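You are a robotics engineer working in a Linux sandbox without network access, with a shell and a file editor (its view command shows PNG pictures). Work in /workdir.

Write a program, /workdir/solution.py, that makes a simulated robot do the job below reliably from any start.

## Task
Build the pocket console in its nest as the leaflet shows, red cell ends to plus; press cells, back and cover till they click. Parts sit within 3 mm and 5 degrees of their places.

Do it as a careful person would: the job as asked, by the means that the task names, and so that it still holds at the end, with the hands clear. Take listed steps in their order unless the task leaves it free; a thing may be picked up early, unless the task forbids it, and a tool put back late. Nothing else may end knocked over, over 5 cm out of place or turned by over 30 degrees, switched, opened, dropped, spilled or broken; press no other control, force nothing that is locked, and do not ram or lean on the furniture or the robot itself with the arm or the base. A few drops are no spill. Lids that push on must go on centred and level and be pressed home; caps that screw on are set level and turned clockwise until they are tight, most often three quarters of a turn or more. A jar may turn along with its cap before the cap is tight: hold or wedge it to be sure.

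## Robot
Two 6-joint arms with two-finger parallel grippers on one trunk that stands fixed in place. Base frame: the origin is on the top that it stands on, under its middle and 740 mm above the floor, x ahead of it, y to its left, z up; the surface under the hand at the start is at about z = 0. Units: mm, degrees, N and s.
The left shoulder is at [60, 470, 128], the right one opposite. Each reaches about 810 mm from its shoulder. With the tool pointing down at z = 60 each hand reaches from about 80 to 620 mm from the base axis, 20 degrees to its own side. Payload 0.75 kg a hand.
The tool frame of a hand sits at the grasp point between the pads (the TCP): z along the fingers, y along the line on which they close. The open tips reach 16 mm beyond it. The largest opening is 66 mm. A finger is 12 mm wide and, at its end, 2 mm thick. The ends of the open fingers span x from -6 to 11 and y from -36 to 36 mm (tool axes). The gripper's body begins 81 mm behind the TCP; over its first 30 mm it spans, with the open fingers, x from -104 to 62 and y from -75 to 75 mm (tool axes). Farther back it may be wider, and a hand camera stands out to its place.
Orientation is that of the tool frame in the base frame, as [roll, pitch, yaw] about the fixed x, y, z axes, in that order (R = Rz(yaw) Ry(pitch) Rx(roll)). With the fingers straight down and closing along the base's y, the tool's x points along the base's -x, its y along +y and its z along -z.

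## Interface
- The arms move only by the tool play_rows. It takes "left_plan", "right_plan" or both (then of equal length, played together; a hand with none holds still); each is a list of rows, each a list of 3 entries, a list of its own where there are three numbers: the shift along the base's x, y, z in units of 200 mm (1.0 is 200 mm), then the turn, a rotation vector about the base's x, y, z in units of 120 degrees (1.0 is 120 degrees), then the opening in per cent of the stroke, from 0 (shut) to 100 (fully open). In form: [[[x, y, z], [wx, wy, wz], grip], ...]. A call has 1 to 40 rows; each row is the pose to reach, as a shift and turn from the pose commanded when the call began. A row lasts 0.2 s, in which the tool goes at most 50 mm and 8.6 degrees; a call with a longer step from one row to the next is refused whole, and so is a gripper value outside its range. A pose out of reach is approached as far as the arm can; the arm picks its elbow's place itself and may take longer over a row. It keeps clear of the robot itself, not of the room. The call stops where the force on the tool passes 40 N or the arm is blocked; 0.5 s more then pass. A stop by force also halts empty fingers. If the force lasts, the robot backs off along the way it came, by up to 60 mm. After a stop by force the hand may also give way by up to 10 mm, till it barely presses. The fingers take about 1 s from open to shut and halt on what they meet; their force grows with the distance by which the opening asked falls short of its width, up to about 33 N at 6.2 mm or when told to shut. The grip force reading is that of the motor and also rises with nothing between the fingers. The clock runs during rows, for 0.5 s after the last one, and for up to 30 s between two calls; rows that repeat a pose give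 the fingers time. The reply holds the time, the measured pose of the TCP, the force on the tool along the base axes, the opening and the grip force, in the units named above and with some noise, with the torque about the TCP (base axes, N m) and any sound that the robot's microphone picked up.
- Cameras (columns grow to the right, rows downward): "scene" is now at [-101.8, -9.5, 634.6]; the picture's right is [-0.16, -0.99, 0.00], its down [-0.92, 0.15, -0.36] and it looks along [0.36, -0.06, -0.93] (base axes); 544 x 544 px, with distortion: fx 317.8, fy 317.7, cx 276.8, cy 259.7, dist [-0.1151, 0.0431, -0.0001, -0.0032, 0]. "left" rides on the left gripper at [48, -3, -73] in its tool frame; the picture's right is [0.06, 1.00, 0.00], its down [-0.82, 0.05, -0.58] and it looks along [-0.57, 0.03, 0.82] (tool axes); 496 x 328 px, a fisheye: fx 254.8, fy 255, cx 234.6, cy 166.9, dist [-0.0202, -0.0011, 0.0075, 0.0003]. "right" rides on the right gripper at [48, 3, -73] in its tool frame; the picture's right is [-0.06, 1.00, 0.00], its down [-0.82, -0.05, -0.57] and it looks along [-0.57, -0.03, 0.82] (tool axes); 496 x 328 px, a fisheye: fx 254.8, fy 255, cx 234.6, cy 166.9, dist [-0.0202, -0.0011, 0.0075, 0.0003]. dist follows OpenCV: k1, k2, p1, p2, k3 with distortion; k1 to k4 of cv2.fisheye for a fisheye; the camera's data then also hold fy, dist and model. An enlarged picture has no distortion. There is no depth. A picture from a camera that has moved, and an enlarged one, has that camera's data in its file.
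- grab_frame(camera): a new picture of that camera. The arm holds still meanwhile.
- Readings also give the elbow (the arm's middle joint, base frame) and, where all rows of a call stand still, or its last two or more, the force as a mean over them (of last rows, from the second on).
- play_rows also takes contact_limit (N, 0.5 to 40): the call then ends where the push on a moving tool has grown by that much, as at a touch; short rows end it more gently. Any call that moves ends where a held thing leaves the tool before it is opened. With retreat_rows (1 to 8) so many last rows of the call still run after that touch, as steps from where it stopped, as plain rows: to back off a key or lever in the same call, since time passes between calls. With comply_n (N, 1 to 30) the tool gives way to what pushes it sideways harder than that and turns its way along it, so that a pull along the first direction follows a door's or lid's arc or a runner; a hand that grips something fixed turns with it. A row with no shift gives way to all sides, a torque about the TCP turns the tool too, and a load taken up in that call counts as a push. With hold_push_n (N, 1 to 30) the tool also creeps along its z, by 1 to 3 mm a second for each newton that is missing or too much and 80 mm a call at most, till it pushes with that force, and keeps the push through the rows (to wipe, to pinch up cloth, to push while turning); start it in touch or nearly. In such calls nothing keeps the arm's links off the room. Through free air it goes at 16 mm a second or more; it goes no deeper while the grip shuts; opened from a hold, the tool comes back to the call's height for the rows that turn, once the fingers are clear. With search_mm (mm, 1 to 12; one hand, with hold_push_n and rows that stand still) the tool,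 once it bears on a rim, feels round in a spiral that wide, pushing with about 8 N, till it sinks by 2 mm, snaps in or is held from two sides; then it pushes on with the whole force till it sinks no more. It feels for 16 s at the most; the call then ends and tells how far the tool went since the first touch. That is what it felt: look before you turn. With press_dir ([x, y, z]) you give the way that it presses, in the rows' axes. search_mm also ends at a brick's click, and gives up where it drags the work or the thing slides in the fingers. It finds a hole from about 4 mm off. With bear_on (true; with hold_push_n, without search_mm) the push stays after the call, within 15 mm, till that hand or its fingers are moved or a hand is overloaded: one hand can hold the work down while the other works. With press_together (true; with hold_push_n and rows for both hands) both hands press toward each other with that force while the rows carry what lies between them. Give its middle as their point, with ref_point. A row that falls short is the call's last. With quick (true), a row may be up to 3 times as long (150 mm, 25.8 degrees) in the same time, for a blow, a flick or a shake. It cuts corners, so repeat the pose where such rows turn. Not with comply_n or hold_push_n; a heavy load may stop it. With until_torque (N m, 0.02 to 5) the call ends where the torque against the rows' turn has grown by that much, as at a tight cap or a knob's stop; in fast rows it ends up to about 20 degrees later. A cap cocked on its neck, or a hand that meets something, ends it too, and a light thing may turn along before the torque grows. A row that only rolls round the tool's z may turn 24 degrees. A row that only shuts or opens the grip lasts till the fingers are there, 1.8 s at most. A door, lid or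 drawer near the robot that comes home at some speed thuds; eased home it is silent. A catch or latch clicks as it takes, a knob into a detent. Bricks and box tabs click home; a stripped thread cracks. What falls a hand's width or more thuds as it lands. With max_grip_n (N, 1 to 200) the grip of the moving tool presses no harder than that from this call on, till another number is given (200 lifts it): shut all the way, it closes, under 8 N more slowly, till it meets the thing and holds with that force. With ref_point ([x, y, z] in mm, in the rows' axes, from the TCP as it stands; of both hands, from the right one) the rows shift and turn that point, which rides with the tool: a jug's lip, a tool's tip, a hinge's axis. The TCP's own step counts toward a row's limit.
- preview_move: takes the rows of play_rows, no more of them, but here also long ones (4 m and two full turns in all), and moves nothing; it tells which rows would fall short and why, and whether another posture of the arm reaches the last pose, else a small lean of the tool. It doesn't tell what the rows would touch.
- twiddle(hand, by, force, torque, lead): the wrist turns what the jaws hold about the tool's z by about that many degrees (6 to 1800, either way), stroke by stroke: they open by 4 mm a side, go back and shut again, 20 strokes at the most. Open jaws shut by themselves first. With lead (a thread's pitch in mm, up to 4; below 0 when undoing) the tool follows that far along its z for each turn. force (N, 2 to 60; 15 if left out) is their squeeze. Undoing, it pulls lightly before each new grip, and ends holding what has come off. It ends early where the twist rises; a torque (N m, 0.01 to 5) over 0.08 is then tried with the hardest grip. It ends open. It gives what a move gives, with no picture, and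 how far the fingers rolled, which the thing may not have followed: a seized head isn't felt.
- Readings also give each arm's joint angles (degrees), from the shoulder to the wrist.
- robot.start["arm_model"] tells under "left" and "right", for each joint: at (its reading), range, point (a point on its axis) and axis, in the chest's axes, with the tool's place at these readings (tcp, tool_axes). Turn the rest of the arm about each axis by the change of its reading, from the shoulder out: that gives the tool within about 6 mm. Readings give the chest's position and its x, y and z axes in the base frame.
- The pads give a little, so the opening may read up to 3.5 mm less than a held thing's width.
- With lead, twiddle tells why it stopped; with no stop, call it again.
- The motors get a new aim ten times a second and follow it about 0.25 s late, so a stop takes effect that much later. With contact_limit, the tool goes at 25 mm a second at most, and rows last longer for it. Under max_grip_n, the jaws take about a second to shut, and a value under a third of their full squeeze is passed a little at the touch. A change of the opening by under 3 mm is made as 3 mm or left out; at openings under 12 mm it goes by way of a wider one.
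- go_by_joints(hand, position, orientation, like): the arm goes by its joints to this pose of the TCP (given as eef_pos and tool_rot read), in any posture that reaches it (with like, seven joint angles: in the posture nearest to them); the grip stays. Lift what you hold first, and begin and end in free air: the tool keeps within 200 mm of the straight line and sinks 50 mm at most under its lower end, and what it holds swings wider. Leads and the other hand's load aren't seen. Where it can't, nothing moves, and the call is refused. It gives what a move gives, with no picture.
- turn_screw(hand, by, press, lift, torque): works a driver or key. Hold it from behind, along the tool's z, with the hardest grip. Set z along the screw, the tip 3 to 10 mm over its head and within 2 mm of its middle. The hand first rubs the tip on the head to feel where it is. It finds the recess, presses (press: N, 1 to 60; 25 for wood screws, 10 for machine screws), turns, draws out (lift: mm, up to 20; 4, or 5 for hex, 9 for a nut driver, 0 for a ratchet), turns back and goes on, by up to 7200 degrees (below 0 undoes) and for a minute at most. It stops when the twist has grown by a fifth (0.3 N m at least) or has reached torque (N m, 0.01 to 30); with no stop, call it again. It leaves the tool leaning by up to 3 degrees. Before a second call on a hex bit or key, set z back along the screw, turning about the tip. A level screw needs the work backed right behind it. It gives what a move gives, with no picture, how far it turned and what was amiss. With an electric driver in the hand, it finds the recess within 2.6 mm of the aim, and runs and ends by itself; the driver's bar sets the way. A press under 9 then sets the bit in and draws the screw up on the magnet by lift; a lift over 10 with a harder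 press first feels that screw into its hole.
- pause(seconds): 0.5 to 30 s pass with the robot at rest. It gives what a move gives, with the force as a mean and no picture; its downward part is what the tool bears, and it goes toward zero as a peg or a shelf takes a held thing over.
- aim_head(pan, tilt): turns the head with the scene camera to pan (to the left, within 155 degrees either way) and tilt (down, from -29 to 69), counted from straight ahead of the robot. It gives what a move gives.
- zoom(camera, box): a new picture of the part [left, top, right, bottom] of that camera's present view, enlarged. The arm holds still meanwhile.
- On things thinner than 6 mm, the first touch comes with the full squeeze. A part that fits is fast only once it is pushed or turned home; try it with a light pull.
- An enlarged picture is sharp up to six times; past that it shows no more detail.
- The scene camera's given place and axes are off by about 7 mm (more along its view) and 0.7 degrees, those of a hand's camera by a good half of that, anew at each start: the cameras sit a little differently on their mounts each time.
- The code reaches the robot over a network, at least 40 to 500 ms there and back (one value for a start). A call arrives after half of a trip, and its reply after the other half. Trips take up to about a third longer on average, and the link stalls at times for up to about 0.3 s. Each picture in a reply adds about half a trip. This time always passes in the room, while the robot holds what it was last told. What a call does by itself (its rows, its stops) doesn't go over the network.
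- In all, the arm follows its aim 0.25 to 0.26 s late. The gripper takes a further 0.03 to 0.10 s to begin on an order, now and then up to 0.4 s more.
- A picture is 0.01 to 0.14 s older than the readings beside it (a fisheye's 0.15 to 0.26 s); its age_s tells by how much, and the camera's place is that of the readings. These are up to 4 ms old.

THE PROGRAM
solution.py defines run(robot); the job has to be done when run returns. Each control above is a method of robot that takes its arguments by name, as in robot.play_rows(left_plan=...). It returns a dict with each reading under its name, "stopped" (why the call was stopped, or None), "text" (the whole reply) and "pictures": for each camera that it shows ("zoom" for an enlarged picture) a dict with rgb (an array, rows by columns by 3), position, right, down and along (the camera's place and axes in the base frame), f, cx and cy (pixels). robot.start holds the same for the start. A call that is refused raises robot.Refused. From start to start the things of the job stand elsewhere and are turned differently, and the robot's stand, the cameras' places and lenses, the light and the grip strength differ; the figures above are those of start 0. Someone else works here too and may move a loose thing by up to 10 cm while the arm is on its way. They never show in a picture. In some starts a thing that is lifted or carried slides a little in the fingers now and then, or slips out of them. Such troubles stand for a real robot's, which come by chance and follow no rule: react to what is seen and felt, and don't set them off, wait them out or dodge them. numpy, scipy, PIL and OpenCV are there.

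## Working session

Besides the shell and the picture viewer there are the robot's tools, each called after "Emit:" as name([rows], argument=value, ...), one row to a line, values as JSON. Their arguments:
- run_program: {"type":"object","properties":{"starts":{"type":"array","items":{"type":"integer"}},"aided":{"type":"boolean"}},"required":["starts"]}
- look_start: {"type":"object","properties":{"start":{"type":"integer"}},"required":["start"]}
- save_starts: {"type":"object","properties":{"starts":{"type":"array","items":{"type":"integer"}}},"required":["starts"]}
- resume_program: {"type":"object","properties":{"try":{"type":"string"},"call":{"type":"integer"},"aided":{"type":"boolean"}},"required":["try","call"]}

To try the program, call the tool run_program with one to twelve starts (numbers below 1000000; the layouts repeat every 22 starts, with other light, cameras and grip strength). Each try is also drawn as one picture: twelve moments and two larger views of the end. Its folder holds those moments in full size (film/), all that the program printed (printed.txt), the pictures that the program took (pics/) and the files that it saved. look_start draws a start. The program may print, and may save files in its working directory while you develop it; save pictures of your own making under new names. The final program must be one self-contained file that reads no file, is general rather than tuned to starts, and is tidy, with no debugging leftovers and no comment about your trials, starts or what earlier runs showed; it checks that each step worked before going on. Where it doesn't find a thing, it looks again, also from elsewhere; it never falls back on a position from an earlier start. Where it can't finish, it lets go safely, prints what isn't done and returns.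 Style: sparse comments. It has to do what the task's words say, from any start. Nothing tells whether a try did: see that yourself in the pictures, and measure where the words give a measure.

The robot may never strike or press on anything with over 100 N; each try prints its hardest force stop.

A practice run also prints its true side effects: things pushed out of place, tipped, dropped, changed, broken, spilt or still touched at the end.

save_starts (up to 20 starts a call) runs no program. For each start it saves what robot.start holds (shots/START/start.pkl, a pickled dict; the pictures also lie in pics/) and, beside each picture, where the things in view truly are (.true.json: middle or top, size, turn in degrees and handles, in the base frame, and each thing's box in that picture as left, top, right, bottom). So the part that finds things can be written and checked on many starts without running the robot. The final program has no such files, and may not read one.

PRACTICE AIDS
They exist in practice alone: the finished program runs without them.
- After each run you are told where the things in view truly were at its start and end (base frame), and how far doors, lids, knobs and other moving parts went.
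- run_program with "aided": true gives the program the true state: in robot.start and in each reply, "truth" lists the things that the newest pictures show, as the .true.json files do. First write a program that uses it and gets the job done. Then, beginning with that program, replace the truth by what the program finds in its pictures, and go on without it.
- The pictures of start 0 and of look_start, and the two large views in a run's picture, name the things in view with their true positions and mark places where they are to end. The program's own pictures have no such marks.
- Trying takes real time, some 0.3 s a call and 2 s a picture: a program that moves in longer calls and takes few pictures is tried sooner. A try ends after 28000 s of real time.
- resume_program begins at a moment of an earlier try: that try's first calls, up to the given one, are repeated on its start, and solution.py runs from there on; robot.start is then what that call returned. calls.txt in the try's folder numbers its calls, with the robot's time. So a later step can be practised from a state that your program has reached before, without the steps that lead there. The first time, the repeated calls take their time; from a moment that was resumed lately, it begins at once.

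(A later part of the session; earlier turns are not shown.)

```bash
cd /workdir && cat src/g_bench.py src/h_parts.py
```

```text
# ---------------------------------------------------------------- the things on the bench

class Fixture:
    """A tray, or the face in its nest; the calibration keeps its place."""

    def __init__(self, name, calibration, shape, under=None):
        self.name, self.calibration, self.shape, self.under = name, calibration, shape, under

    @staticmethod
    def posed(place):
        return shift(*place[:3]) @ turn(z=place[3])

    @property
    def T(self):
        return self.posed(self.calibration.of(self))


class Part:
    """A loose part; it is on a fixture, another part or a hand, or on nothing while its place is unknown.

    It goes from its home on a tray to its seat on a base, and meets that seat's rim at the entry height.
    turns is the order of its symmetry about z, and axis the one that it is round about, if any.
    pitch is the hand's lean at which its camera sees enough of the part.
    drop is the last bit that it slides in by itself, and proud how high it may stand till it is pressed home.
    """

    def __init__(self, name, shape, tray, home, base, seat, entry, grips, presses=(), turns=1, axis=None, pitch=0,
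                 squeeze=24.0, drop=0.0, proud=0.0):
        self.name, self.shape, self.tray, self.base, self.seat, self.entry = name, shape, tray, base, seat, entry
        self.grips, self.presses, self.turns, self.axis = grips, presses, turns, axis
        self.pitch, self.squeeze, self.drop, self.proud = pitch, squeeze, drop, proud
        self.on, self.local = (None, None) if home is None else (tray, shift(*home))
        self.home, self.known, self.sought, self.pressed, self.misses = self.local, home is not None, 0, 0, []
        self.points = np.vstack([skin(solid, max(1.2, shape.size / 25)) for solid in shape.solids])

    @property
    def T(self):
        return self.on.T @ self.local

    @property
    def middle(self):
        return apply(self.T, self.shape.middle)

    def put(self, on, T):
        self.on, self.local = on, inv(on.T) @ T

    def like(self, T, other):
        """Of the poses that look the same as T, the one turned most like the other."""
        if self.axis is not None:
            return pose(T[:3, 3], between(other[:3, self.axis], T[:3, self.axis]) @ other[:3, :3])
        return max((T @ turn(z=360 * k / self.turns) for k in range(self.turns)),
                   key=lambda same: np.trace(same[:3, :3].T @ other[:3, :3]))


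class Grip:
    """Jaws closing to a width on a band at a height, their ends reaching past it by the bite; or from end to end."""

    def __init__(self, width, height, bite=0.0, sides=range(0, 360, 15), endwise=False, x=0.0, y=0.0):
        self.width, self.bite, self.sides, self.endwise, self.centre = width, bite, sides, endwise, (x, y, height)

    def hand(self, side, pitch=0.0):
        tip = turn(x=np.sign(pitch) * 90) if self.endwise else turn(y=pitch)
        return shift(*self.centre) @ turn(z=side) @ tip @ shift(z=-self.bite) @ DOWN

    def pitches(self):
        sizes = np.array([90] if self.endwise else [0, 10, 20, 26, 32, 38, 45, 60, 75, 90, 105, 120, 135, 142, 150])
        return np.unique([sizes, -sizes])


def parts_list(face, keys, boards):
    """The parts in the leaflet's order."""
    across_x, across_y = (-90, 90), (0, 180)
    key_grips = [Grip(12.6, 8.5, 1.6), Grip(12.6, 9.6, 1.4), Grip(12.6, 6.6, 1.2), Grip(11, 5.5, 1.5, endwise=True)]
    board = Part("board", board_shape(), boards, (2, 0, 14.4), face, shift(z=33.3), 3.9,
                 [Grip(49.4, 7, 1.5, across_y, x=x) for x in (13, -13)])
    back = Part("back", back_shape(), boards, (76, 0, 4), face, shift(z=WALL), 3,
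                [Grip(57.8, 10, 2, across_x, y=y) for y in (0, 53, -53)],
                [Grip(49, 16.6, 0, across_x), Grip(40, 16.6, 0, across_x, y=45), Grip(40, 16.6, 0, across_x, y=-45)],
                turns=2, proud=2.5)
    return [
        Part("speaker", speaker_shape(), keys, None, face, shift(-16, 47, FLOOR), 2.6,
             [Grip(12, 6.7, 1.3), Grip(18, 2.4, 1.3), Grip(8.1, 4, 1.5, endwise=True)], axis=2),
        Part("screen", screen_shape(), keys, (52, 46, 10), face, shift(z=FLOOR), 3.8,
             [Grip(49.5, 4.2, 1.7, across_y), Grip(39.5, 4.2, 1.7, across_x)]),
        *[Part(name, round_key_shape(paint), keys, None, face, shift(x, y, 16.8), 5.3, key_grips, axis=2, drop=2)
          for name, paint, x, y in (("teal key", TEAL, 9, 42), ("orange key", ORANGE, 1, 57))],
        Part("cross key", cross_key_shape(), keys, None, face, shift(-3, -50, 16.95), 5.2,
             [Grip(25, 9.4, 1.5), Grip(25, 8.2, 1.6), Grip(11, 5.5, 1.5, endwise=True)], turns=4, pitch=-20, drop=1),
        *[Part(name, shoulder_key_shape(), keys, (-50.5, home, 10), face, shift(27.55, seat, FLOOR), 9.9,
               [Grip(7.75, 6.5, 1.7, across_x), Grip(21.2, 4.7, 0.5, across_y, x=3),
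                Grip(25.8, 4.7, 1.2, across_y, x=-2.5)])
          for name, home, seat in (("left shoulder key", 34, 52), ("right shoulder key", -30, -52))],
        Part("oval pad", oval_pad_shape(), keys, (-2, -58, 10), face, shift(5, 49.5, 25.3) @ turn(z=28.07), 2.6,
             [Grip(14.7, 4.9, 1.4, across_x)], turns=2, squeeze=10),
        Part("round pad", round_pad_shape(), keys, (54, -60, 10), face, shift(-3, -50, 24.9), 2.8,
             [Grip(25.1, 5, 1.1)], turns=4, squeeze=10),
        board,
        *[Part(name, cell_shape(), boards, (home, -46, 14.2), board, shift(seat, 0, 7.3), 8.5,
               [Grip(10, 0, 2.0, across_x)], [Grip(14, 5, 0, across_y)], axis=1, proud=4.5)
          for name, home, seat in (("far cell", -56, 13), ("near cell", -88, -13))],
        back,
        Part("cover", cover_shape(), boards, (-72, 46, 11.6), back, shift(z=13.7), 3.1,
             [Grip(46.4, 5.7, 1.3, across_x), Grip(56.2, 5.7, 1.3, across_y)],
             [Grip(20, 7, 0, across_x)], turns=2, proud=2)]


GOOD = 0.62
YAWS = np.array([0, 30, -30, 60, -60, 90, -90, 120, -120, 150, -150, 180])


def vantage(point, distance, yaw, slant):
    """The hand's pose whose camera sees a point over the fingers, slant degrees from the upright."""
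    T = turn(z=yaw) @ turn(y=20 - slant) @ DOWN
    seen = np.array([44, 0, -88]) + rot([0, -20, 0]) @ [0, 0, distance]
    return pose(point - T[:3, :3] @ seen, T[:3, :3])


class Bench:
    """What stands where, and how to get a hand there and look at it."""

    def __init__(self, robot):
        self.robot, self.calibration = robot, Calibration()
        self.head = Head(robot, self.calibration)
        self.face = Fixture("face", self.calibration, face_shape(), nest_shape())
        self.keys = Fixture("key tray", self.calibration, key_tray_shape())
        self.boards = Fixture("board tray", self.calibration, board_tray_shape())
        self.left = Arm(robot, "left", self.calibration, self.boards)
        self.right = self.busy = Arm(robot, "right", self.calibration, self.keys)
        self.fixtures, self.parts = [], parts_list(self.face, self.keys, self.boards)

    def bodies(self, *without):
        known = [part for part in self.parts if self.ground(part) is not None]
        return ([TABLE, FEET] + [(fixture.under, fixture.T) for fixture in self.fixtures if fixture.under]
                + [(thing.shape, thing.T) for thing in self.fixtures + known if thing not in without])

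    def clutter(self):
        return [POST, (CLUTTER, shift(*self.face.T[:3, 3]))] if self.face in self.fixtures else [POST]

    def ground(self, thing):
        """The fixture or hand that a thing rests on in the end."""
        while isinstance(thing, Part):
            thing = thing.on
        return thing if isinstance(thing, Arm) or thing in self.fixtures else None

    def nearest(self, point):
        return min(self.fixtures, key=lambda f: (f.under or f.shape).clearance(apply(inv(f.T), [point]), 400))

    def level(self, point, *without):
        """The height of what lies under a point."""
        return 200 - cast(self.bodies(*without), np.r_[point[:2], 200], np.array([[0, 0, -1.0]]))[0][0]

    def clearance(self, points, bodies, within=4.0):
        return min(shape.clearance(apply(inv(T), points), within) for shape, T in bodies)

    def room_for(self, hand, width, bodies):
        """The gap that the fingers keep; the hand's bulk must keep 8 mm more."""
        fingers, bulk = hand_points(width)
        return min(self.clearance(apply(hand, fingers), bodies),
                   self.clearance(apply(hand, bulk), bodies + self.clutter(), 12) - 8)

    # ---- moving

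    def skyline(self, arm, poses):
        """The height of the tallest thing along a way."""
        line = np.vstack([np.linspace(A[:2, 3], B[:2, 3], 20) for A, B in zip(poses, poses[1:])])
        reach, tops = 45 + (arm.load.shape.size if arm.load else 0), [13.0]
        for shape, P in self.bodies(arm.load)[2:]:
            near = cdist(apply(P, shape.middles)[:, :2], line).min(1) < shape.radii + reach
            tops += [apply(P, np.r_[s.low, s.high])[:, 2].max() for s, n in zip(shape.solids, near) if n]
        return max(tops)

    def way(self, arm, T, *onward):
        """Joint readings that lead to a pose low over whatever stands between, if one can go on from there."""
        load = [apply(arm.load.local, arm.load.points)] if arm.load else []
        points = np.vstack([*hand_points(round(arm.width)), *load])
        bend, aisle = shift(45) @ blend(arm.T, T, 0.5), [shift(215 - P[0, 3]) @ P for P in (arm.T, T)]
        for floor, via in [*product((0, 70, 110, 160), ([], [bend], aisle[:1], aisle)), (110, [arm.stand_by])]:
            stops = [arm.T, *via, T]
            top = self.skyline(arm, stops)
            rises = [max(top + 8 - apply(P, points)[:, 2].min(), floor - P[2, 3]) for P in stops]
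            stops = [arm.above(P, rise) if rise > 1 else P for P, rise in zip(stops, rises)]
            with suppress(NoWay):
                path = arm.route(stops[int(rises[0] <= 1):] + [T] * int(rises[-1] > 1))
                hands = [arm.posed(q=q) for q in [arm.q] + path]
                aloft = [P for P in hands if min(np.linalg.norm(np.delete(gap(P, end), 2)) for end in (arm.T, T)) > 12]
                rooms = [self.room_for(P, round(arm.width), [TABLE, FEET]) for P in hands]
                if (all(apply(P, points)[:, 2].min() > top + 4 for P in aloft)
                        and min(rooms) > min(rooms[0], rooms[-1], 2) - 1
                        and arm.can_follow(path + arm.route(onward, path[-1]))):
                    return path
        return None

    def travel(self, arm, T):
        path = self.way(arm, T)
        if path is None:
            raise NoWay(f"the {arm.name} hand has no way to {np.round(T[:3, 3])}")
        arm.follow(path)
        if arm.lost:
            arm.regain()

    def park(self, arm):
        if np.linalg.norm(gap(arm.T, arm.stand_by)) > 30:
            self.travel(arm, arm.stand_by)

    def take_turn(self, arm):
        self.park(self.left if arm is self.right else self.right)
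        self.busy = arm
        if not arm.calibrated:
            self.calibrate(arm)

    def view_from(self, arm, point, distance, yaws, slant):
        """Goes to the first of the vantages that is free and in easy reach, and tells its yaw."""
        bodies = self.bodies(arm.load)
        for further, steeper in ((0, 0), (30, 0), (60, 0), (0, 20), (30, 20), (30, 35), (100, 0), (60, 35)):
            for yaw in yaws:
                T = vantage(point, distance + further, yaw, min(slant + steeper, 65))
                q = arm.solve(T)
                if q is not None and arm.leeway(q) > 8 and self.room_for(T, round(arm.width), bodies) > 3.9:
                    with suppress(NoWay):
                        self.travel(arm, T)
                        return yaw
        raise NoWay(f"the {arm.name} hand has no view of {np.round(point)}")

    # ---- fixtures

    def around(self, *without):
        bodies = self.bodies(*without)
        return lambda view: bodies + view.own

    def hunt(self, view, fixture, reach):
        """Fits a fixture that may be well off its expected place."""
        others, shape, best = self.around(fixture)(view), fixture.shape, Fit(fixture.T)
        sight, wide = unit(view.T[:3, 3] - fixture.T[:3, 3]), (20, 20, 20, 5, 5, 5)
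        for depth in (0, 8, -8, 16, -16):
            T = slide(view, shape, shift(*depth * sight) @ fixture.T, others, reach, (-6, -3, 0, 3, 6))[0]
            for span in (6, 3):
                moved = [(s, T @ inv(fixture.T) @ P) for s, P in others[2:-len(view.own) or None]]
                found = fit([view], shape, T, moved + view.own + [(TABLE[0], T)], span, wide)
                T = found.T
            best = max(best, found, key=lambda f: f.score * min(1, f.count / 60))
        return best

    def survey(self, eye, fixture, views=None, centre=None):
        """Measures a fixture, and with it the eye's own errors; tells whether it was made out."""
        views = views or [eye.picture()]
        doubt, found = self.calibration.doubt(eye, fixture), Fit(fixture.T)
        if doubt < 2:
            found = fit(views, fixture.shape, fixture.T, self.around(fixture), 1.5, (2, 2, 1.5, 1, 1, 1), centre=centre)
        if found.score < GOOD + 0.08:
            found = max(found, self.hunt(views[0], fixture, np.clip(3 * doubt, 10, 40)), key=lambda f: f.score)
        if found.score < GOOD or found.count < 40:
            return False
        if np.linalg.norm(gap(found.T, fixture.T)[:2]) > 2.5 + 4 * doubt:
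            self.calibration.enter(fixture, self.calibration.of(fixture), [20, 20, 0.3, 10])
        self.calibration.observe(eye, fixture, found)
        return True

    def overview(self, fixture):
        return self.head.picture(fixture.T[:3, 3] + [0, 0, 10], 1.15 * fixture.shape.size + 25)

    def find_fixture(self, fixture):
        """Searches the head's picture for a fixture; tells whether it was found."""
        if fixture in self.fixtures:
            self.fixtures.remove(fixture)
        group = [(shape, np.eye(4)) for shape in (fixture.shape, fixture.under) if shape]
        group += [(part.shape, part.local) for part in self.parts if part.on is fixture]
        sheet = Sheet(self.head.picture(), self.bodies(), np.array([160, 0, 10.0]), (180, 430), 3.0)
        self.fixtures.append(fixture)
        merit, yaw = sheet.merit(group, np.arange(-60, 61, 4))
        for spot in sheet.peaks(merit, fixture.shape.size, 3):
            self.calibration.enter(fixture, [*sheet.points[spot][:2], 0, yaw[spot]], [12, 12, 0.7, 3])
            if self.survey(self.head, fixture, [self.overview(fixture)]):
                return True
        return False

    def look_round(self):
        """Lets the head check that the fixtures stand where they are thought to."""
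        self.park(self.left)
        self.park(self.right)
        for fixture in list(self.fixtures):
            place = self.calibration.of(fixture).copy()
            if not (self.survey(self.head, fixture, [self.overview(fixture)]) or self.find_fixture(fixture)):
                self.calibration.enter(fixture, place, [1.5, 1.5, 0.3, 1])  # something lies on it

    def calibrate(self, arm):
        inward = -np.sign(arm.base[1])
        self.park(arm)
        arm.find_fingers()
        for fixture, distance, yaw, slant in ((arm.tray, 220, 0, 20), (arm.tray, 190, 90 * inward, 40),
                                              (self.face, 180, 90 * inward, 15), (self.face, 170, 0, 30)):
            for attempt in range(3):
                self.view_from(arm, fixture.T[:3, 3], distance + 25 * attempt, yaw + YAWS, slant)
                if self.survey(arm, fixture):
                    break
                if attempt:
                    self.look_round()
            else:
                raise Trouble(f"the {arm.name} hand could not measure the {fixture.name}")
        arm.calibrated = True


# ---------------------------------------------------------------- finding and measuring parts

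class Finder(Bench):
    def arm_for(self, part, point):
        own, other = (self.left, self.right) if part.tray is self.boards else (self.right, self.left)
        return own if np.linalg.norm((point - own.base)[:2]) < 595 else other

    def glance(self, arm, point):
        """Checks the hand against the fixture next to a point; tells whether that was made out."""
        fixture = self.nearest(point)
        found = fit([arm.picture()], fixture.shape, fixture.T, self.around(fixture), 2.0, (2, 2, 1.5, 1, 1, 1),
                    centre=apply(inv(fixture.T), point))
        seen = found.score > GOOD - 0.1 and found.count > 40
        if seen:
            self.calibration.observe(arm, fixture, found)
        return seen

    def colours(self, view, part, middle, half, pitch):
        """A view laid out round a point, and how much each spot in it looks like the part."""
        sheet = Sheet(view, self.around(part)(view) + self.clutter(), middle, (half, half), pitch)
        yaws = [0] if part.axis == 2 or part.turns == 4 else np.arange(0, 360 / part.turns, 10)
        return sheet, sheet.merit([(part.shape, shift(*-part.shape.middle))], yaws)[0]

    def spots(self, view, part, middle, half, pitch, count):
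        sheet, merit = self.colours(view, part, middle, half, pitch)
        return [(merit[k], sheet.points[k]) for k in sheet.peaks(merit, part.shape.size + 3, count) if merit[k] > 0.1]

    def candidates(self, part, last):
        """Places where a part may be: near its last, as the head sees the bench, and as the hands do."""
        if last is not None:
            yield last
        origin, seen = part.tray.T[:3, 3] if last is None else last, []
        fixtures = sorted(self.fixtures, key=lambda fixture: np.linalg.norm(fixture.T[:3, 3] - origin))
        self.look_round()
        for fixture in fixtures:
            middle = fixture.T[:3, 3] + [0, 0, 20 if fixture is self.face else 10]
            seen += self.spots(self.head.picture(middle, 185), part, middle, 180, 1.2, 3)
        reach = 130 if last is None else 40
        seen.sort(key=lambda spot: 0.003 * max(0.0, np.linalg.norm(spot[1] - origin) - reach) - spot[0])
        yield from [point for _, point in seen[:5]]
        for fixture, (x, y) in product(fixtures, ((0, 0), (-60, -60), (60, -60), (60, 60), (-60, 60))):
            middle = fixture.T[:3, 3] + [x, y, 10]
            arm = self.arm_for(part, middle)
            with suppress(NoWay):
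                self.take_turn(arm)
                self.view_from(arm, middle, 220, YAWS + (180 if x < 0 else 0), 20)
                yield from [point for _, point in self.spots(arm.picture(), part, middle, 110, 1.0, 1)]

    def study(self, part, point):
        """Looks at a place from several sides, and takes note of the part if it is there."""
        arm, size = self.arm_for(part, point), part.shape.size
        self.take_turn(arm)
        arm.set_opening(66)
        relief = Relief(self.bodies(part), point, part)
        places, chance = relief.places(point)
        views, yaws, votes = [], [], 0
        for slant in (15, 50, 50):
            order = sorted(YAWS - 70 * part.sought,
                           key=lambda yaw: -min([100] + [abs(wrap(yaw - other)) for other in yaws[1:]]))
            yaws.append(self.view_from(arm, point, 100 + 2 * size, order, slant))
            self.glance(arm, point)
            half = 2 * size + (14 if views else 30)
            views.append(arm.picture(point, half))
            sheet, merit = self.colours(views[-1], part, point, half, size / 14)
            votes = votes + sheet.behind(np.maximum(merit, 0), places) * chance
            point = places[votes.argmax()]
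            if votes.max() < 0.04:
                return False
        found = recognise(views, relief, point, self.around(part))
        T = found.T
        sunk = self.clearance(apply(T, part.points), [(self.face.shape, self.face.T)]) < -1.5
        if found.score < GOOD - 0.04 or found.count < 80 or sunk:
            return False
        if part.axis == 1:
            T = part.like(T, turn(z=np.degrees(np.arctan2(-T[0, 1], T[1, 1]))))
        part.put(self.nearest(point), self.settled(part, T))
        part.known = True
        return True

    def settled(self, part, T):
        """The pose set right on the ground, if it is nearly so."""
        middle = apply(T, part.shape.middle)
        flat = shift(*middle) @ pose(R=between(T[:3, 2], [0, 0, 1.0])) @ shift(*-middle) @ T
        height = flat[2, 3] - self.level(middle, part)
        return shift(z=-height) @ flat if lean(T) < 3.5 and abs(height) < 0.8 else T

    def locate(self, part):
        last, empty = part.middle if self.ground(part) is not None else None, []
        part.on = None
        for point in self.candidates(part, last):
            if all(np.linalg.norm((point - other)[:2]) > 12 for other in empty):
                with suppress(Trouble):
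                    if self.study(part, point):
                        return
                    empty.append(point)
        part.sought += 1
        raise Trouble(f"the {part.name} was not found")

    def close_up(self, arm, part):
        return arm.picture(part.middle, part.shape.size + 9) if part.shape.size < 50 else arm.picture()

    def measure(self, view, part, spread, prior=None, axes=np.eye(3)):
        """The pose of a part that is about where it is thought to be; None if it is not made out there."""
        def refine(T):
            return fit([view], part.shape, T, around, 1.5, spread, part.T if prior is None else prior, axes)

        around = self.around(part)
        best = refine(part.T)
        if best.score < GOOD + 0.12:
            shifted = slide(view, part.shape, part.T, around(view), 5.0, (-6, 0, 6))[0]
            best = max(best, refine(shifted), key=lambda f: f.score)
        if part.pitch:
            best = max([best] + [refine(best.T @ turn(z=spin)) for spin in (-16, -8, 8, 16)], key=lambda f: f.evidence)
        return part.like(best.T, part.T) if best.score > GOOD - 0.1 and best.count > 15 else None
```

```bash
cd /workdir && cat src/i_plan.py src/e_pose.py
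```

```text
# ---------------------------------------------------------------- handling

def cramp(room):
    """A cost that rises as the fingers' room shrinks."""
    return 4.0 / (min(room, 3.0) + 1.2) - 0.95


class Planner(Finder):
    def reachable(self, arm, hand, leeway=10.0, width=66):
        readings = [arm.solve(T) for T in (hand, hand @ shift(z=-25))]
        return all(q is not None and arm.leeway(q, width) > leeway for q in readings)

    def swing(self, arm, hand, width=66):
        """A small cost for hands that are tilted, turned far from the arm's own direction, or close to its foot."""
        q = arm.solve(hand)
        return (0.02 * slant(hand) + 0.002 * abs(q[5]) + 0.01 * max(0.0, abs(q[5]) - 140)
                + 0.012 * max(0.0, 16 - arm.leeway(q, width)) ** 2)

    def seating(self, arm, part, hold, width):
        """The cost and pose, on its base, of the best way to seat a part that is held so; or None."""
        best, bodies = None, self.bodies(part)
        if abs(hold[0, 3]) > 25 or part.pitch and abs(np.degrees(np.arcsin(hold[0, 2])) - part.pitch) > 7:
            return None
        for spin in np.arange(0, 360, 15 if part.axis == 2 else 360 / part.turns):
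            seat = part.seat @ turn(z=spin)
            hand = shift(z=0.5 + part.drop) @ part.base.T @ seat @ inv(hold)
            if slant(hand) < 29 and self.reachable(arm, hand):
                tight, wide = (self.room_for(hand, round(width) + spare, bodies) for spare in (3, 7))
                cost = self.swing(arm, hand) + cramp(max(tight, -1)) + 0.3 * cramp(max(wide, -0.5))
                if tight > -0.3 and (best is None or cost < best[0]):
                    best = cost, seat
        return best

    def floor_room(self, part, tray):
        """A function that tells how much room a part would have at a spot on a tray's floor."""
        raised = [(shape, T) for shape, T in self.bodies(part)[2:] if shape is not tray.shape]
        raised.append((Shape([solid for solid in tray.shape.solids if solid.middle[2] > 4]), tray.T))
        ball = np.vstack([np.c_[circle(0, 0, part.shape.size + 1, 12), np.full(12, 3.0)], [0, 0, 3]])
        return lambda spot: self.clearance(ball + spot, raised, 8.0)

    def ledges(self, tray, room):
        """Points on the upper edges of a tray's walls and stands with free floor before them, and the way to it."""
        found, bounds = [], tray.shape.solids[0].high[:, :2].max(0)
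        for solid in tray.shape.solids:
            if 9 < solid.high[0, 2] < 11:
                for a, b in zip(solid.high, np.roll(solid.high, -1, 0)):
                    out, count = unit(np.cross(b - a, [0, 0, 1])), int(np.linalg.norm(b - a) / 15)
                    out *= np.sign(out @ (a - solid.middle))
                    for point in np.linspace(a, b, 2 * count + 1)[1::2]:
                        floor = np.r_[(point + 14 * out)[:2], 4]
                        if np.all(np.abs(floor[:2]) < bounds) and room(apply(tray.T, floor)) > 2:
                            found.append((apply(tray.T, point), tray.T[:3, :3] @ out))
        return found

    def propped(self, R, point, out):
        """The speaker's pose, on its side, with the magnet's end on a ledge; let go of, it topples onto its face."""
        R = turn(z=np.degrees(np.arctan2(-out[1], -out[0]) - np.arctan2(R[1, 2], R[0, 2]))) @ R
        axis = R[:3, 2]
        end = 8 * axis + 6 * unit(axis * axis[2] - [0, 0, 1])
        return shift(*point - 1.7 * out - end + [0, 0, 1.7 * max(0.0, axis[2])]) @ R

    def resting(self, arm, part, hold, width):
        """The pose in which to let go of a held part on the hand's tray so that it ends most upright; or None."""
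        bodies, tray = self.bodies(part), arm.tray
        if part.home is not None and part.tray is tray:
            home = part.like(tray.T @ part.home, part.T)
            if slant(home @ inv(hold)) < 50 and self.reachable(arm, home @ inv(hold)):
                return home
        room = self.floor_room(part, tray)
        spots = sorted(apply(tray.T, lattice([0, 0, 4.0], (72, 72), 6.0).reshape(-1, 3)),
                       key=lambda spot: 0.02 * np.linalg.norm(spot - tray.T[:3, 3] - [20, 40, 0]) - room(spot))[:3]
        lacking = rotvec(pose(R=between(hold[:3, 2], [0, 0, -1.0])))
        for allowed in (50, 44, 38, 30, 20, 10, 0):
            R = DOWN @ pose(R=rot(unit(lacking) * min(np.linalg.norm(lacking), allowed)) @ hold[:3, :3])
            if part.name == "speaker" and 62 < lean(R) < 125:
                poses = [self.propped(R, *ledge) for ledge in self.ledges(tray, room)]
            else:
                low = [*apply(R, part.shape.middle)[:2], apply(R, part.points)[:, 2].min()]
                poses = [shift(*spot) @ turn(z=yaw) @ shift(*np.negative(low)) @ R for spot in spots for yaw in YAWS]
            options = []
            for T in poses:
                hand = T @ inv(hold)
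                if self.reachable(arm, hand):
                    gaps = self.room_for(hand, round(width) + 4, bodies)
                    if gaps > 0.3:
                        options.append((self.swing(arm, hand) + cramp(gaps), T))
            if options:
                return min(options, key=lambda option: option[0])[1]
        return None

    def prospect(self, arm, part, hold, width):
        """What a hold will cost once the part is lifted, and whether the part has to be laid down again."""
        seating = self.seating(arm, part, hold, width)
        if seating or lean(part.T) < 60:
            return (seating[0], False) if seating else (0.0, True)
        rest = self.resting(arm, part, hold, width)
        tilt = 180 if rest is None else lean(rest)
        return 0.06 * tilt + 2 * (tilt > 33), True

    def grasps(self, part):
        """Ways to take hold of a part, by the least that they can cost; askew or off the middle is a last resort."""
        options = []
        variants = [(1.5 * bool(skew or aside) + 0.05 * abs(skew) + 0.3 * abs(aside), turn(z=skew) @ shift(aside))
                    for skew in (0, -12, 12, -24, 24) for aside in (0, -2.5, 2.5)]
        for rank, grip in enumerate(part.grips):
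            for pitch in grip.pitches():
                fingers = apply(grip.hand(grip.sides[0], pitch), hand_points(grip.width + 1.0)[0])
                if part.shape.clearance(fingers, 1.0) < 0:
                    continue
                amiss = abs(pitch - part.pitch)
                detours = ((amiss > (5 if part.pitch else 27)) + 0.6 * (abs(pitch) > 62) + 0.6 * (abs(pitch) > 92)
                           + grip.endwise + (grip.centre[1] != 0))
                for side in grip.sides:
                    local = grip.hand(side, pitch)
                    tilt = slant(part.T @ local)
                    if tilt < 52:
                        least = 0.3 * rank + 0.03 * amiss + 0.02 * tilt + 4 * detours
                        options += [(least + extra, detours, grip, side, pitch, local @ V) for extra, V in variants]
        return sorted(options, key=lambda option: option[0])

    def choose_grasp(self, arm, part):
        """The grip, the hand's pose on the part and the opening that serve best."""
        bodies, prospects, best = self.bodies(part), {}, None
        for least, detours, grip, side, pitch, local in self.grasps(part):
            if best and least + 0.4 > best[0]:
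                break
            hand, width = part.T @ local, round(grip.width)
            if not self.reachable(arm, hand, -2, arm.opening):
                continue
            room, spare = max((self.room_for(hand, width + spare, bodies) * spare / 8, spare) for spare in (8, 4))
            if room < -0.8 or part.shape.clearance(apply(local, hand_points(width + spare)[0]), 1.0) < 1:
                continue
            key = grip, pitch, side if part.axis != 2 else 0
            if key not in prospects:
                prospects[key] = self.prospect(arm, part, inv(grip.hand(side, pitch)), grip.width)
            later, detour = prospects[key]
            cost = least + self.swing(arm, hand, arm.opening) - 0.02 * slant(hand) + cramp(room)
            cost += later + 4 * (detour and not detours) + 8 * (room < -0.3)
            cost += sum(np.linalg.norm(gap(hand, other)) < 20 for other in part.misses)
            if (best is None or cost < best[0]) and self.way(arm, hand @ shift(z=-24), hand):
                best = cost, grip, local, width + spare
        if best is None:
            raise Trouble(f"there is no way to take hold of the {part.name}")
        return best[1:]


# ---------------------------------------------------------------- how a loose part lies

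def attitudes(part):
    """Rotations that cover the ways in which a part can come to rest."""
    found, fine = [], part.axis == 2 or part.turns == 4
    for tilt in np.arange(0, 181, 15) if fine else (0, 25, 50, 90, 180) if part.shape.size < 25 else (0, 18, 180):
        ways = 1 + int((20 if fine else 13) * abs(np.sin(np.radians(tilt))) + 1e-6)
        pitch = 15 if ways == 1 else 90 if fine or tilt == 90 else 22.5
        spins = [0] if part.axis == 2 else np.arange(0, 360 / part.turns, pitch)
        found += [turn(z=way) @ turn(y=tilt) @ turn(z=spin)
                  for way in np.arange(ways) * 360 / ways for spin in spins]
    return found


class Relief:
    """The heights of the known bodies round a point, on which a part must rest."""

    def __init__(self, bodies, point, part):
        eye, self.part = np.r_[point[:2], 5000], part
        self.grid = lattice(np.r_[point[:2], 0], (36 + 1.5 * part.shape.size,) * 2, 1.0)
        self.height = 5000 - cast(bodies, eye, unit(self.grid - eye).reshape(-1, 3))[0].reshape(self.grid.shape[:2])
        self.limits = ndimage.minimum_filter(self.height, 4), ndimage.maximum_filter(self.height, 3)
        self.points = part.points[::1 + len(part.points) // 150] - part.shape.middle

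    def bearing(self, R, spots):
        """The least and greatest height of the part's middle over each spot, when it is turned by R."""
        points = apply(R, self.points)
        cells = np.round(spots[..., None, :2] + points[:, :2] - self.grid[0, 0, :2]).astype(int)
        cells = cells.clip(0, len(self.grid) - 1)
        return [(height[cells[..., 0], cells[..., 1]] - points[:, 2]).max(-1) for height in self.limits]

    def amiss(self, R, spots, heights):
        """How far the part would be sunk in; floating counts less, for it may lie on something unknown."""
        low, high = self.bearing(R, spots)
        return np.maximum(low - 0.4 - heights, 0) + 0.3 * np.clip(heights - high - 0.7, 0, 6)

    def places(self, point):
        """Places round a point where the part's middle can lie, and how likely each one is."""
        size = self.part.shape.size
        spots, heights = lattice(np.r_[point[:2], 0], (30 + size / 2,) * 2, 2.0)[:, :, None], np.arange(3, 60, 2.0)
        tilted = [turn(z=way) @ turn(y=tilt) for way in range(0, 360, 60) for tilt in (350 / size, 700 / size)]
        amiss = np.min([self.amiss(R, spots, heights) for R in [np.eye(4)] + tilted], 0)
        away = np.linalg.norm((spots - point)[..., :2], axis=-1)
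        chance = np.exp(-0.5 * (amiss / 1.2) ** 2 - 0.5 * (away / (12 + size / 3)) ** 2) * (amiss < 1.7)
        return (spots + np.outer(heights, [0, 0, 1]))[chance > 0.02], chance[chance > 0.02]


def sweep(views, others, relief, point, turns, reach, pitch):
    """Tries a part turned in many ways at places all round a point; gives the best pose for each turn, best first."""
    shape, steps = relief.part.shape, np.arange(-reach, reach + 0.01, pitch)
    places = point + np.stack(np.meshgrid(steps, steps, steps, indexing="ij"), -1)
    evidence = np.array([-2 * shape.size * relief.amiss(R, places[:, :, :1], places[..., 2]).ravel() for R in turns])
    places = places.reshape(-1, 3)
    for view, near in zip(views, others):
        fineness = scale(view, point)
        cell = max(1, round(0.8 * pitch * fineness))
        offsets = view.project(places) - view.project(point)
        cells, which = np.unique(np.round(offsets / cell), axis=0, return_inverse=True)
        for k, R in enumerate(turns):
            T = shift(*point) @ R @ shift(*-shape.middle)
            lift = np.clip(relief.bearing(R, point)[0] - point[2], 0, reach)
            trace = Trace(view, shape, shift(z=lift) @ T, near, 60)
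            if len(trace.points) > 5:
                evidence[k] += trace.evidence(T, cell * cells, 0.45 * cell, fineness)[which.ravel()]
    ranked = np.argsort(-evidence.max(1))
    return [shift(*places[evidence[k].argmax()]) @ turns[k] @ shift(*-shape.middle) for k in ranked]


def recognise(views, relief, point, around):
    """Finds a part's pose near a point, from views of several sides."""
    part, others = relief.part, [around(view) for view in views]
    shape, turns = part.shape, attitudes(part)

    def refine(T):
        return fit(views, shape, T, around, 0.13 * shape.size, (3, 3, 3, 12, 12, 12), slack=0.15, count=120)

    def worth(found):
        middle = apply(found.T, shape.middle)
        amiss = relief.amiss(pose(R=found.T[:3, :3]), middle, middle[2])
        return found.evidence + shape.size * (0.5 * found.T[2, 2] - 3 * amiss)

    for reach, pitch, stride in ((7.0, 1.4, 2), (3.2, 0.8, 1)):
        ranked = sweep(views, others, relief, point, turns[::stride], reach, pitch)
        point = np.median([apply(T, shape.middle) for T in ranked[:3]], 0)
    tried = []
    for T in ranked:
        if len(tried) < 8 and all(np.linalg.norm(gap(other, part.like(T, other))[3:]) > 20 for other in tried):
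            tried.append(T)
    best = max(map(refine, tried), key=worth)
    best = max([best] + [refine(shift(*step) @ best.T) for step in 1.5 * np.r_[np.eye(3), -np.eye(3)]], key=worth)
    if part.turns == 4:
        best = max([best] + [refine(best.T @ turn(z=spin)) for spin in range(10, 90, 10)], key=worth)
    return best
```

```bash
cd /workdir && ls runs | tail -30; ls runs/033_start176; sed -n 1,5p runs/033_start176/calls.txt; wc -l runs/033_start176/calls.txt; grep -c . runs/033_start176/printed.txt; cat exp/log.py; ls exp; cat build.sh
```

```text
032_start100
032_start102
032_start108
032_start130
032_start152
032_start174
032_start86
032_start88
032_start89
032_start91
032_start97
032_start98
033_start176
033_start177
033_start179
033_start181
033_start182
033_start183
033_start184
033_start187
033_start189
033_start191
033_start196
033_start197
034_start187
035_start187
036_start187
037_start176
038_start176
039_start176
calls.txt
film
film.png
pics
printed.txt
solution.py
1 1.3 s aim_head
2 1.8 s grab_frame
3 2.7 s preview_move
4 6.1 s play_rows
5 7.3 s go_by_joints
1680 runs/033_start176/calls.txt
0


import pickle, time
LOG=[]; _P=[]; T00=time.time()
def say(*a):
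    _P.append(' '.join(str(np.round(x,2)) if isinstance(x,(float,np.ndarray,np.floating)) else str(x) for x in a)); open('say.txt','a').write(_P[-1]+'\n')
np.set_printoptions(precision=2,suppress=True,linewidth=200,legacy="1.25")
NPIC=[0]; VIEWS={}; NOW=[0.0]; BENCH=[None]
_pic=Eye.picture
def _picture(self,point=None,radius=0.0):
    v=_pic(self,point,radius); NPIC[0]+=1; v.n=NPIC[0]; v.eye=self.name; v.width=getattr(self,'width',0)
    d={k:x for k,x in v.__dict__.items() if k not in('rgb','own','slopes')}; d['hand']=self.T; d['t']=NOW[0]; d['q']=getattr(self,'q',None)
    d['jpg']=cv2.imencode('.jpg',v.rgb[...,::-1],[cv2.IMWRITE_JPEG_QUALITY,96,cv2.IMWRITE_JPEG_SAMPLING_FACTOR,cv2.IMWRITE_JPEG_SAMPLING_FACTOR_444])[1]
    b=BENCH[0]
    if b: d['world']={t.name:t.T for t in b.fixtures+[p for p in b.parts if b.ground(p) is not None]}
    VIEWS[v.n]=d
    return v
Eye.picture=_picture
_read=Arm.read
_se=Arm.settle
def _settle(self):
    T0=self.T; n0=len(LOG); _se(self); d=gap(T0,self.T)
    if np.linalg.norm(d[:3])>0.35: say('     DRIFT',d,len(LOG)-n0)
Arm.settle=_settle
def _rd(self,reply):
    _read(self,reply); NOW[0]=reply['time']; self.reply=reply
    LOG.append(dict(kind='read',arm=self.name,t=reply['time'],q=self.q.copy(),T=self.T if self in self.calibration.slots else None,cmd=getattr(self,'command',None),w=self.width,opening=getattr(self,'opening',66),f=reply[self.name+'_ft_force'],ff=reply[self.name+'_finger_force'],stopped=reply.get('stopped'),truth=reply.get('truth'),
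       extra={k:v for k,v in reply.items() if not k.startswith(('stops','left','right','chest','head','pictures','text','truth','time','stopped','arm_model'))}))
    if LOG[-1]['extra'] or reply.get('stopped'): say('     EXTRA',LOG[-1]['extra'],reply.get('stopped'))
    for line in reply.get('text','').split('\n'):
        if any(w in line.lower() for w in ('click','sound','thud','heard')): say('     TEXT',line)
Arm.read=_rd
import traceback
def _short(x):
    if isinstance(x,Fit): return f'Fit({x.score:.2f},{int(x.count)})'
    if isinstance(x,(Part,Fixture,Eye)): return x.name
    if isinstance(x,np.ndarray) and x.shape==(4,4): return f'<{x[0,3]:.1f} {x[1,3]:.1f} {x[2,3]:.1f} l{lean(x):.0f}>'
    if isinstance(x,np.ndarray): return str(x) if x.size<7 else '..'
    if isinstance(x,(float,np.floating)): return f'{x:.2f}'
    if isinstance(x,(tuple,list)): return '('+' '.join(_short(y) for y in x[:7])+')'
    if isinstance(x,Grip): return f'grip{x.width}/{x.centre[2]}'
    return str(x)[:40]
DEPTH=[0]
def watch(cls,name,args=True):
    f=getattr(cls,name)
    def g(self,*a,**k):
        t0=NOW[0]; n0=len(LOG); DEPTH[0]+=1; r='?'
        try:
            r=f(self,*a,**k); return r
        except Exception as e: r='!! '+str(e); raise
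        finally:
            DEPTH[0]-=1; calls=sum(l['kind']=='read' for l in LOG[n0:])
            if name=='fit_in': say('     WALL',round(time.time()-T00),'cpu',round(time.process_time())); dump()
            say(f'{t0:4.0f}+{NOW[0]-t0:<3.0f}#{NPIC[0]:<3}'+' '*DEPTH[0]+name,*([_short(x) for x in a[:args if args is not True else 9]] if args else []),f'[{calls}]','->',r if isinstance(r,str) else _short(r),*([self.left(a[0]),gap(self.T,a[0])[3:].round(1)] if isinstance(self,Arm) else []))
            LOG.append(dict(kind='call',name=name,t0=t0,t=NOW[0],n0=n0,a=[x for x in a if isinstance(x,np.ndarray)]))
    setattr(cls,name,g)
for n in ('creep','guide','align'): watch(Arm,n,1)
for n in ('take_stock','study','locate','choose_grasp','resting','pick','set_down','seat','let_go','fit_in','attempt','press','recover','look_round','calibrate'): watch(Builder,n,2)
_lih=Builder.look_in_hand
def _look(self,arm):
    L=arm.load.local.copy(); n0=len(LOG); r=_lih(self,arm); m=shift(*arm.load.shape.middle); say('     in hand',f'#{NPIC[0]}',r,[round(l['score'],2) for l in LOG[n0:] if l['kind']=='fit'],gap(L@m,arm.load.local@m),'at',(arm.load.local@m)[:3,3],'hold z',(arm.hold@m)[2,3],'w',arm.width); return r
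Builder.look_in_hand=_look
_fit=fit
def fit(views,shape,T,*a,**k):
    F=_fit(views,shape,T,*a,**k); b=BENCH[0]
    name=([t.name for t in [b.face,b.keys,b.boards]+b.parts if t.shape is shape] or ['other'])[0] if b else '?'
    LOG.append(dict(kind='fit',name=name,views=[getattr(v,'n',0) for v in views],T0=T,T=F.T,score=F.score,count=F.count,t=NOW[0]))
    return F
_obs=Calibration.observe
def _observe(self,eye,fixture,found):
    c=shift(*apply(inv(found.T),found.centre)); d=gap(fixture.T@c,found.T@c); _obs(self,eye,fixture,found)
    say(f'{NOW[0]:4.0f}    #{NPIC[0]:<3}   obs',eye.name,fixture.name,found.score,int(found.count),d,eye.trim)
Calibration.observe=_observe
_bi=Bench.__init__
def _binit(self,robot):
    _bi(self,robot); BENCH[0]=self
Bench.__init__=_binit
def dump(): pickle.dump(dict(log=LOG,views=VIEWS),open('log.pkl','wb'))
_sits=Builder.inspect
def _s(self,arm,part):
    r=_sits(self,arm,part); F=[l for l in LOG if l['kind']=='fit'][-3:]; goal=part.base.T@part.seat; c=shift(*part.shape.middle); miss=gap(goal@c,part.like(part.T,goal)@c)
    say(f'{NOW[0]:4.0f}    #{NPIC[0]:<3}   SITS',part.name,np.round(r,1),miss.round(1),round(max(f['score'] for f in F),2),'C' if arm.clicked else ''); return r
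Builder.inspect=_s
_push=Arm.push
def _p(self,way):
    T=self.T; _push(self,way); say('     push',gap(T,self.T),'z',self.T[2,3],'f',np.array(self.reply[self.name+'_ft_force']),self.clicked)
Arm.push=_p
_cf=Arm.can_follow
def _c(self,path):
    pm=self.robot.preview_move; box=[]
    class R:
        def preview_move(s,**k): r=pm(**k); box.append(r['text']); return r
    robot,self.robot=self.robot,R()
    try: r=_cf(self,path)
    finally: self.robot=robot
    if not r: say('     ORACLE',len(path),round(min(map(self.leeway,path))),self.posed(q=path[-1])[:3,3].round(),box[0][28:130])
    return r
Arm.can_follow=_c
_mv=Arm.move
def _m(self,*poses):
    _mv(self,*poses); LOG.append(dict(kind='move',arm=self.name,t=NOW[0],miss=gap(poses[-1],self.T),T=poses[-1]))
Arm.move=_m
_run=run
def run(robot):
    try: _run(robot)
    except Exception: say(traceback.format_exc()[-1500:]); print('CRASH')
    finally: dump()
e0.py
e1.py
e10.py
e11.py
e12.py
e2.py
e20.py
e3.py
e4.py
e5.py
e6.py
e7.py
e8.py
e9.py
lib0.py
log.py
peek.py
peek2.py
peek3.py
peek4.py
peek5.py
#!/bin/sh
cat src/*.py exp/log.py exp/$1.py > ${2:-solution.py}
```

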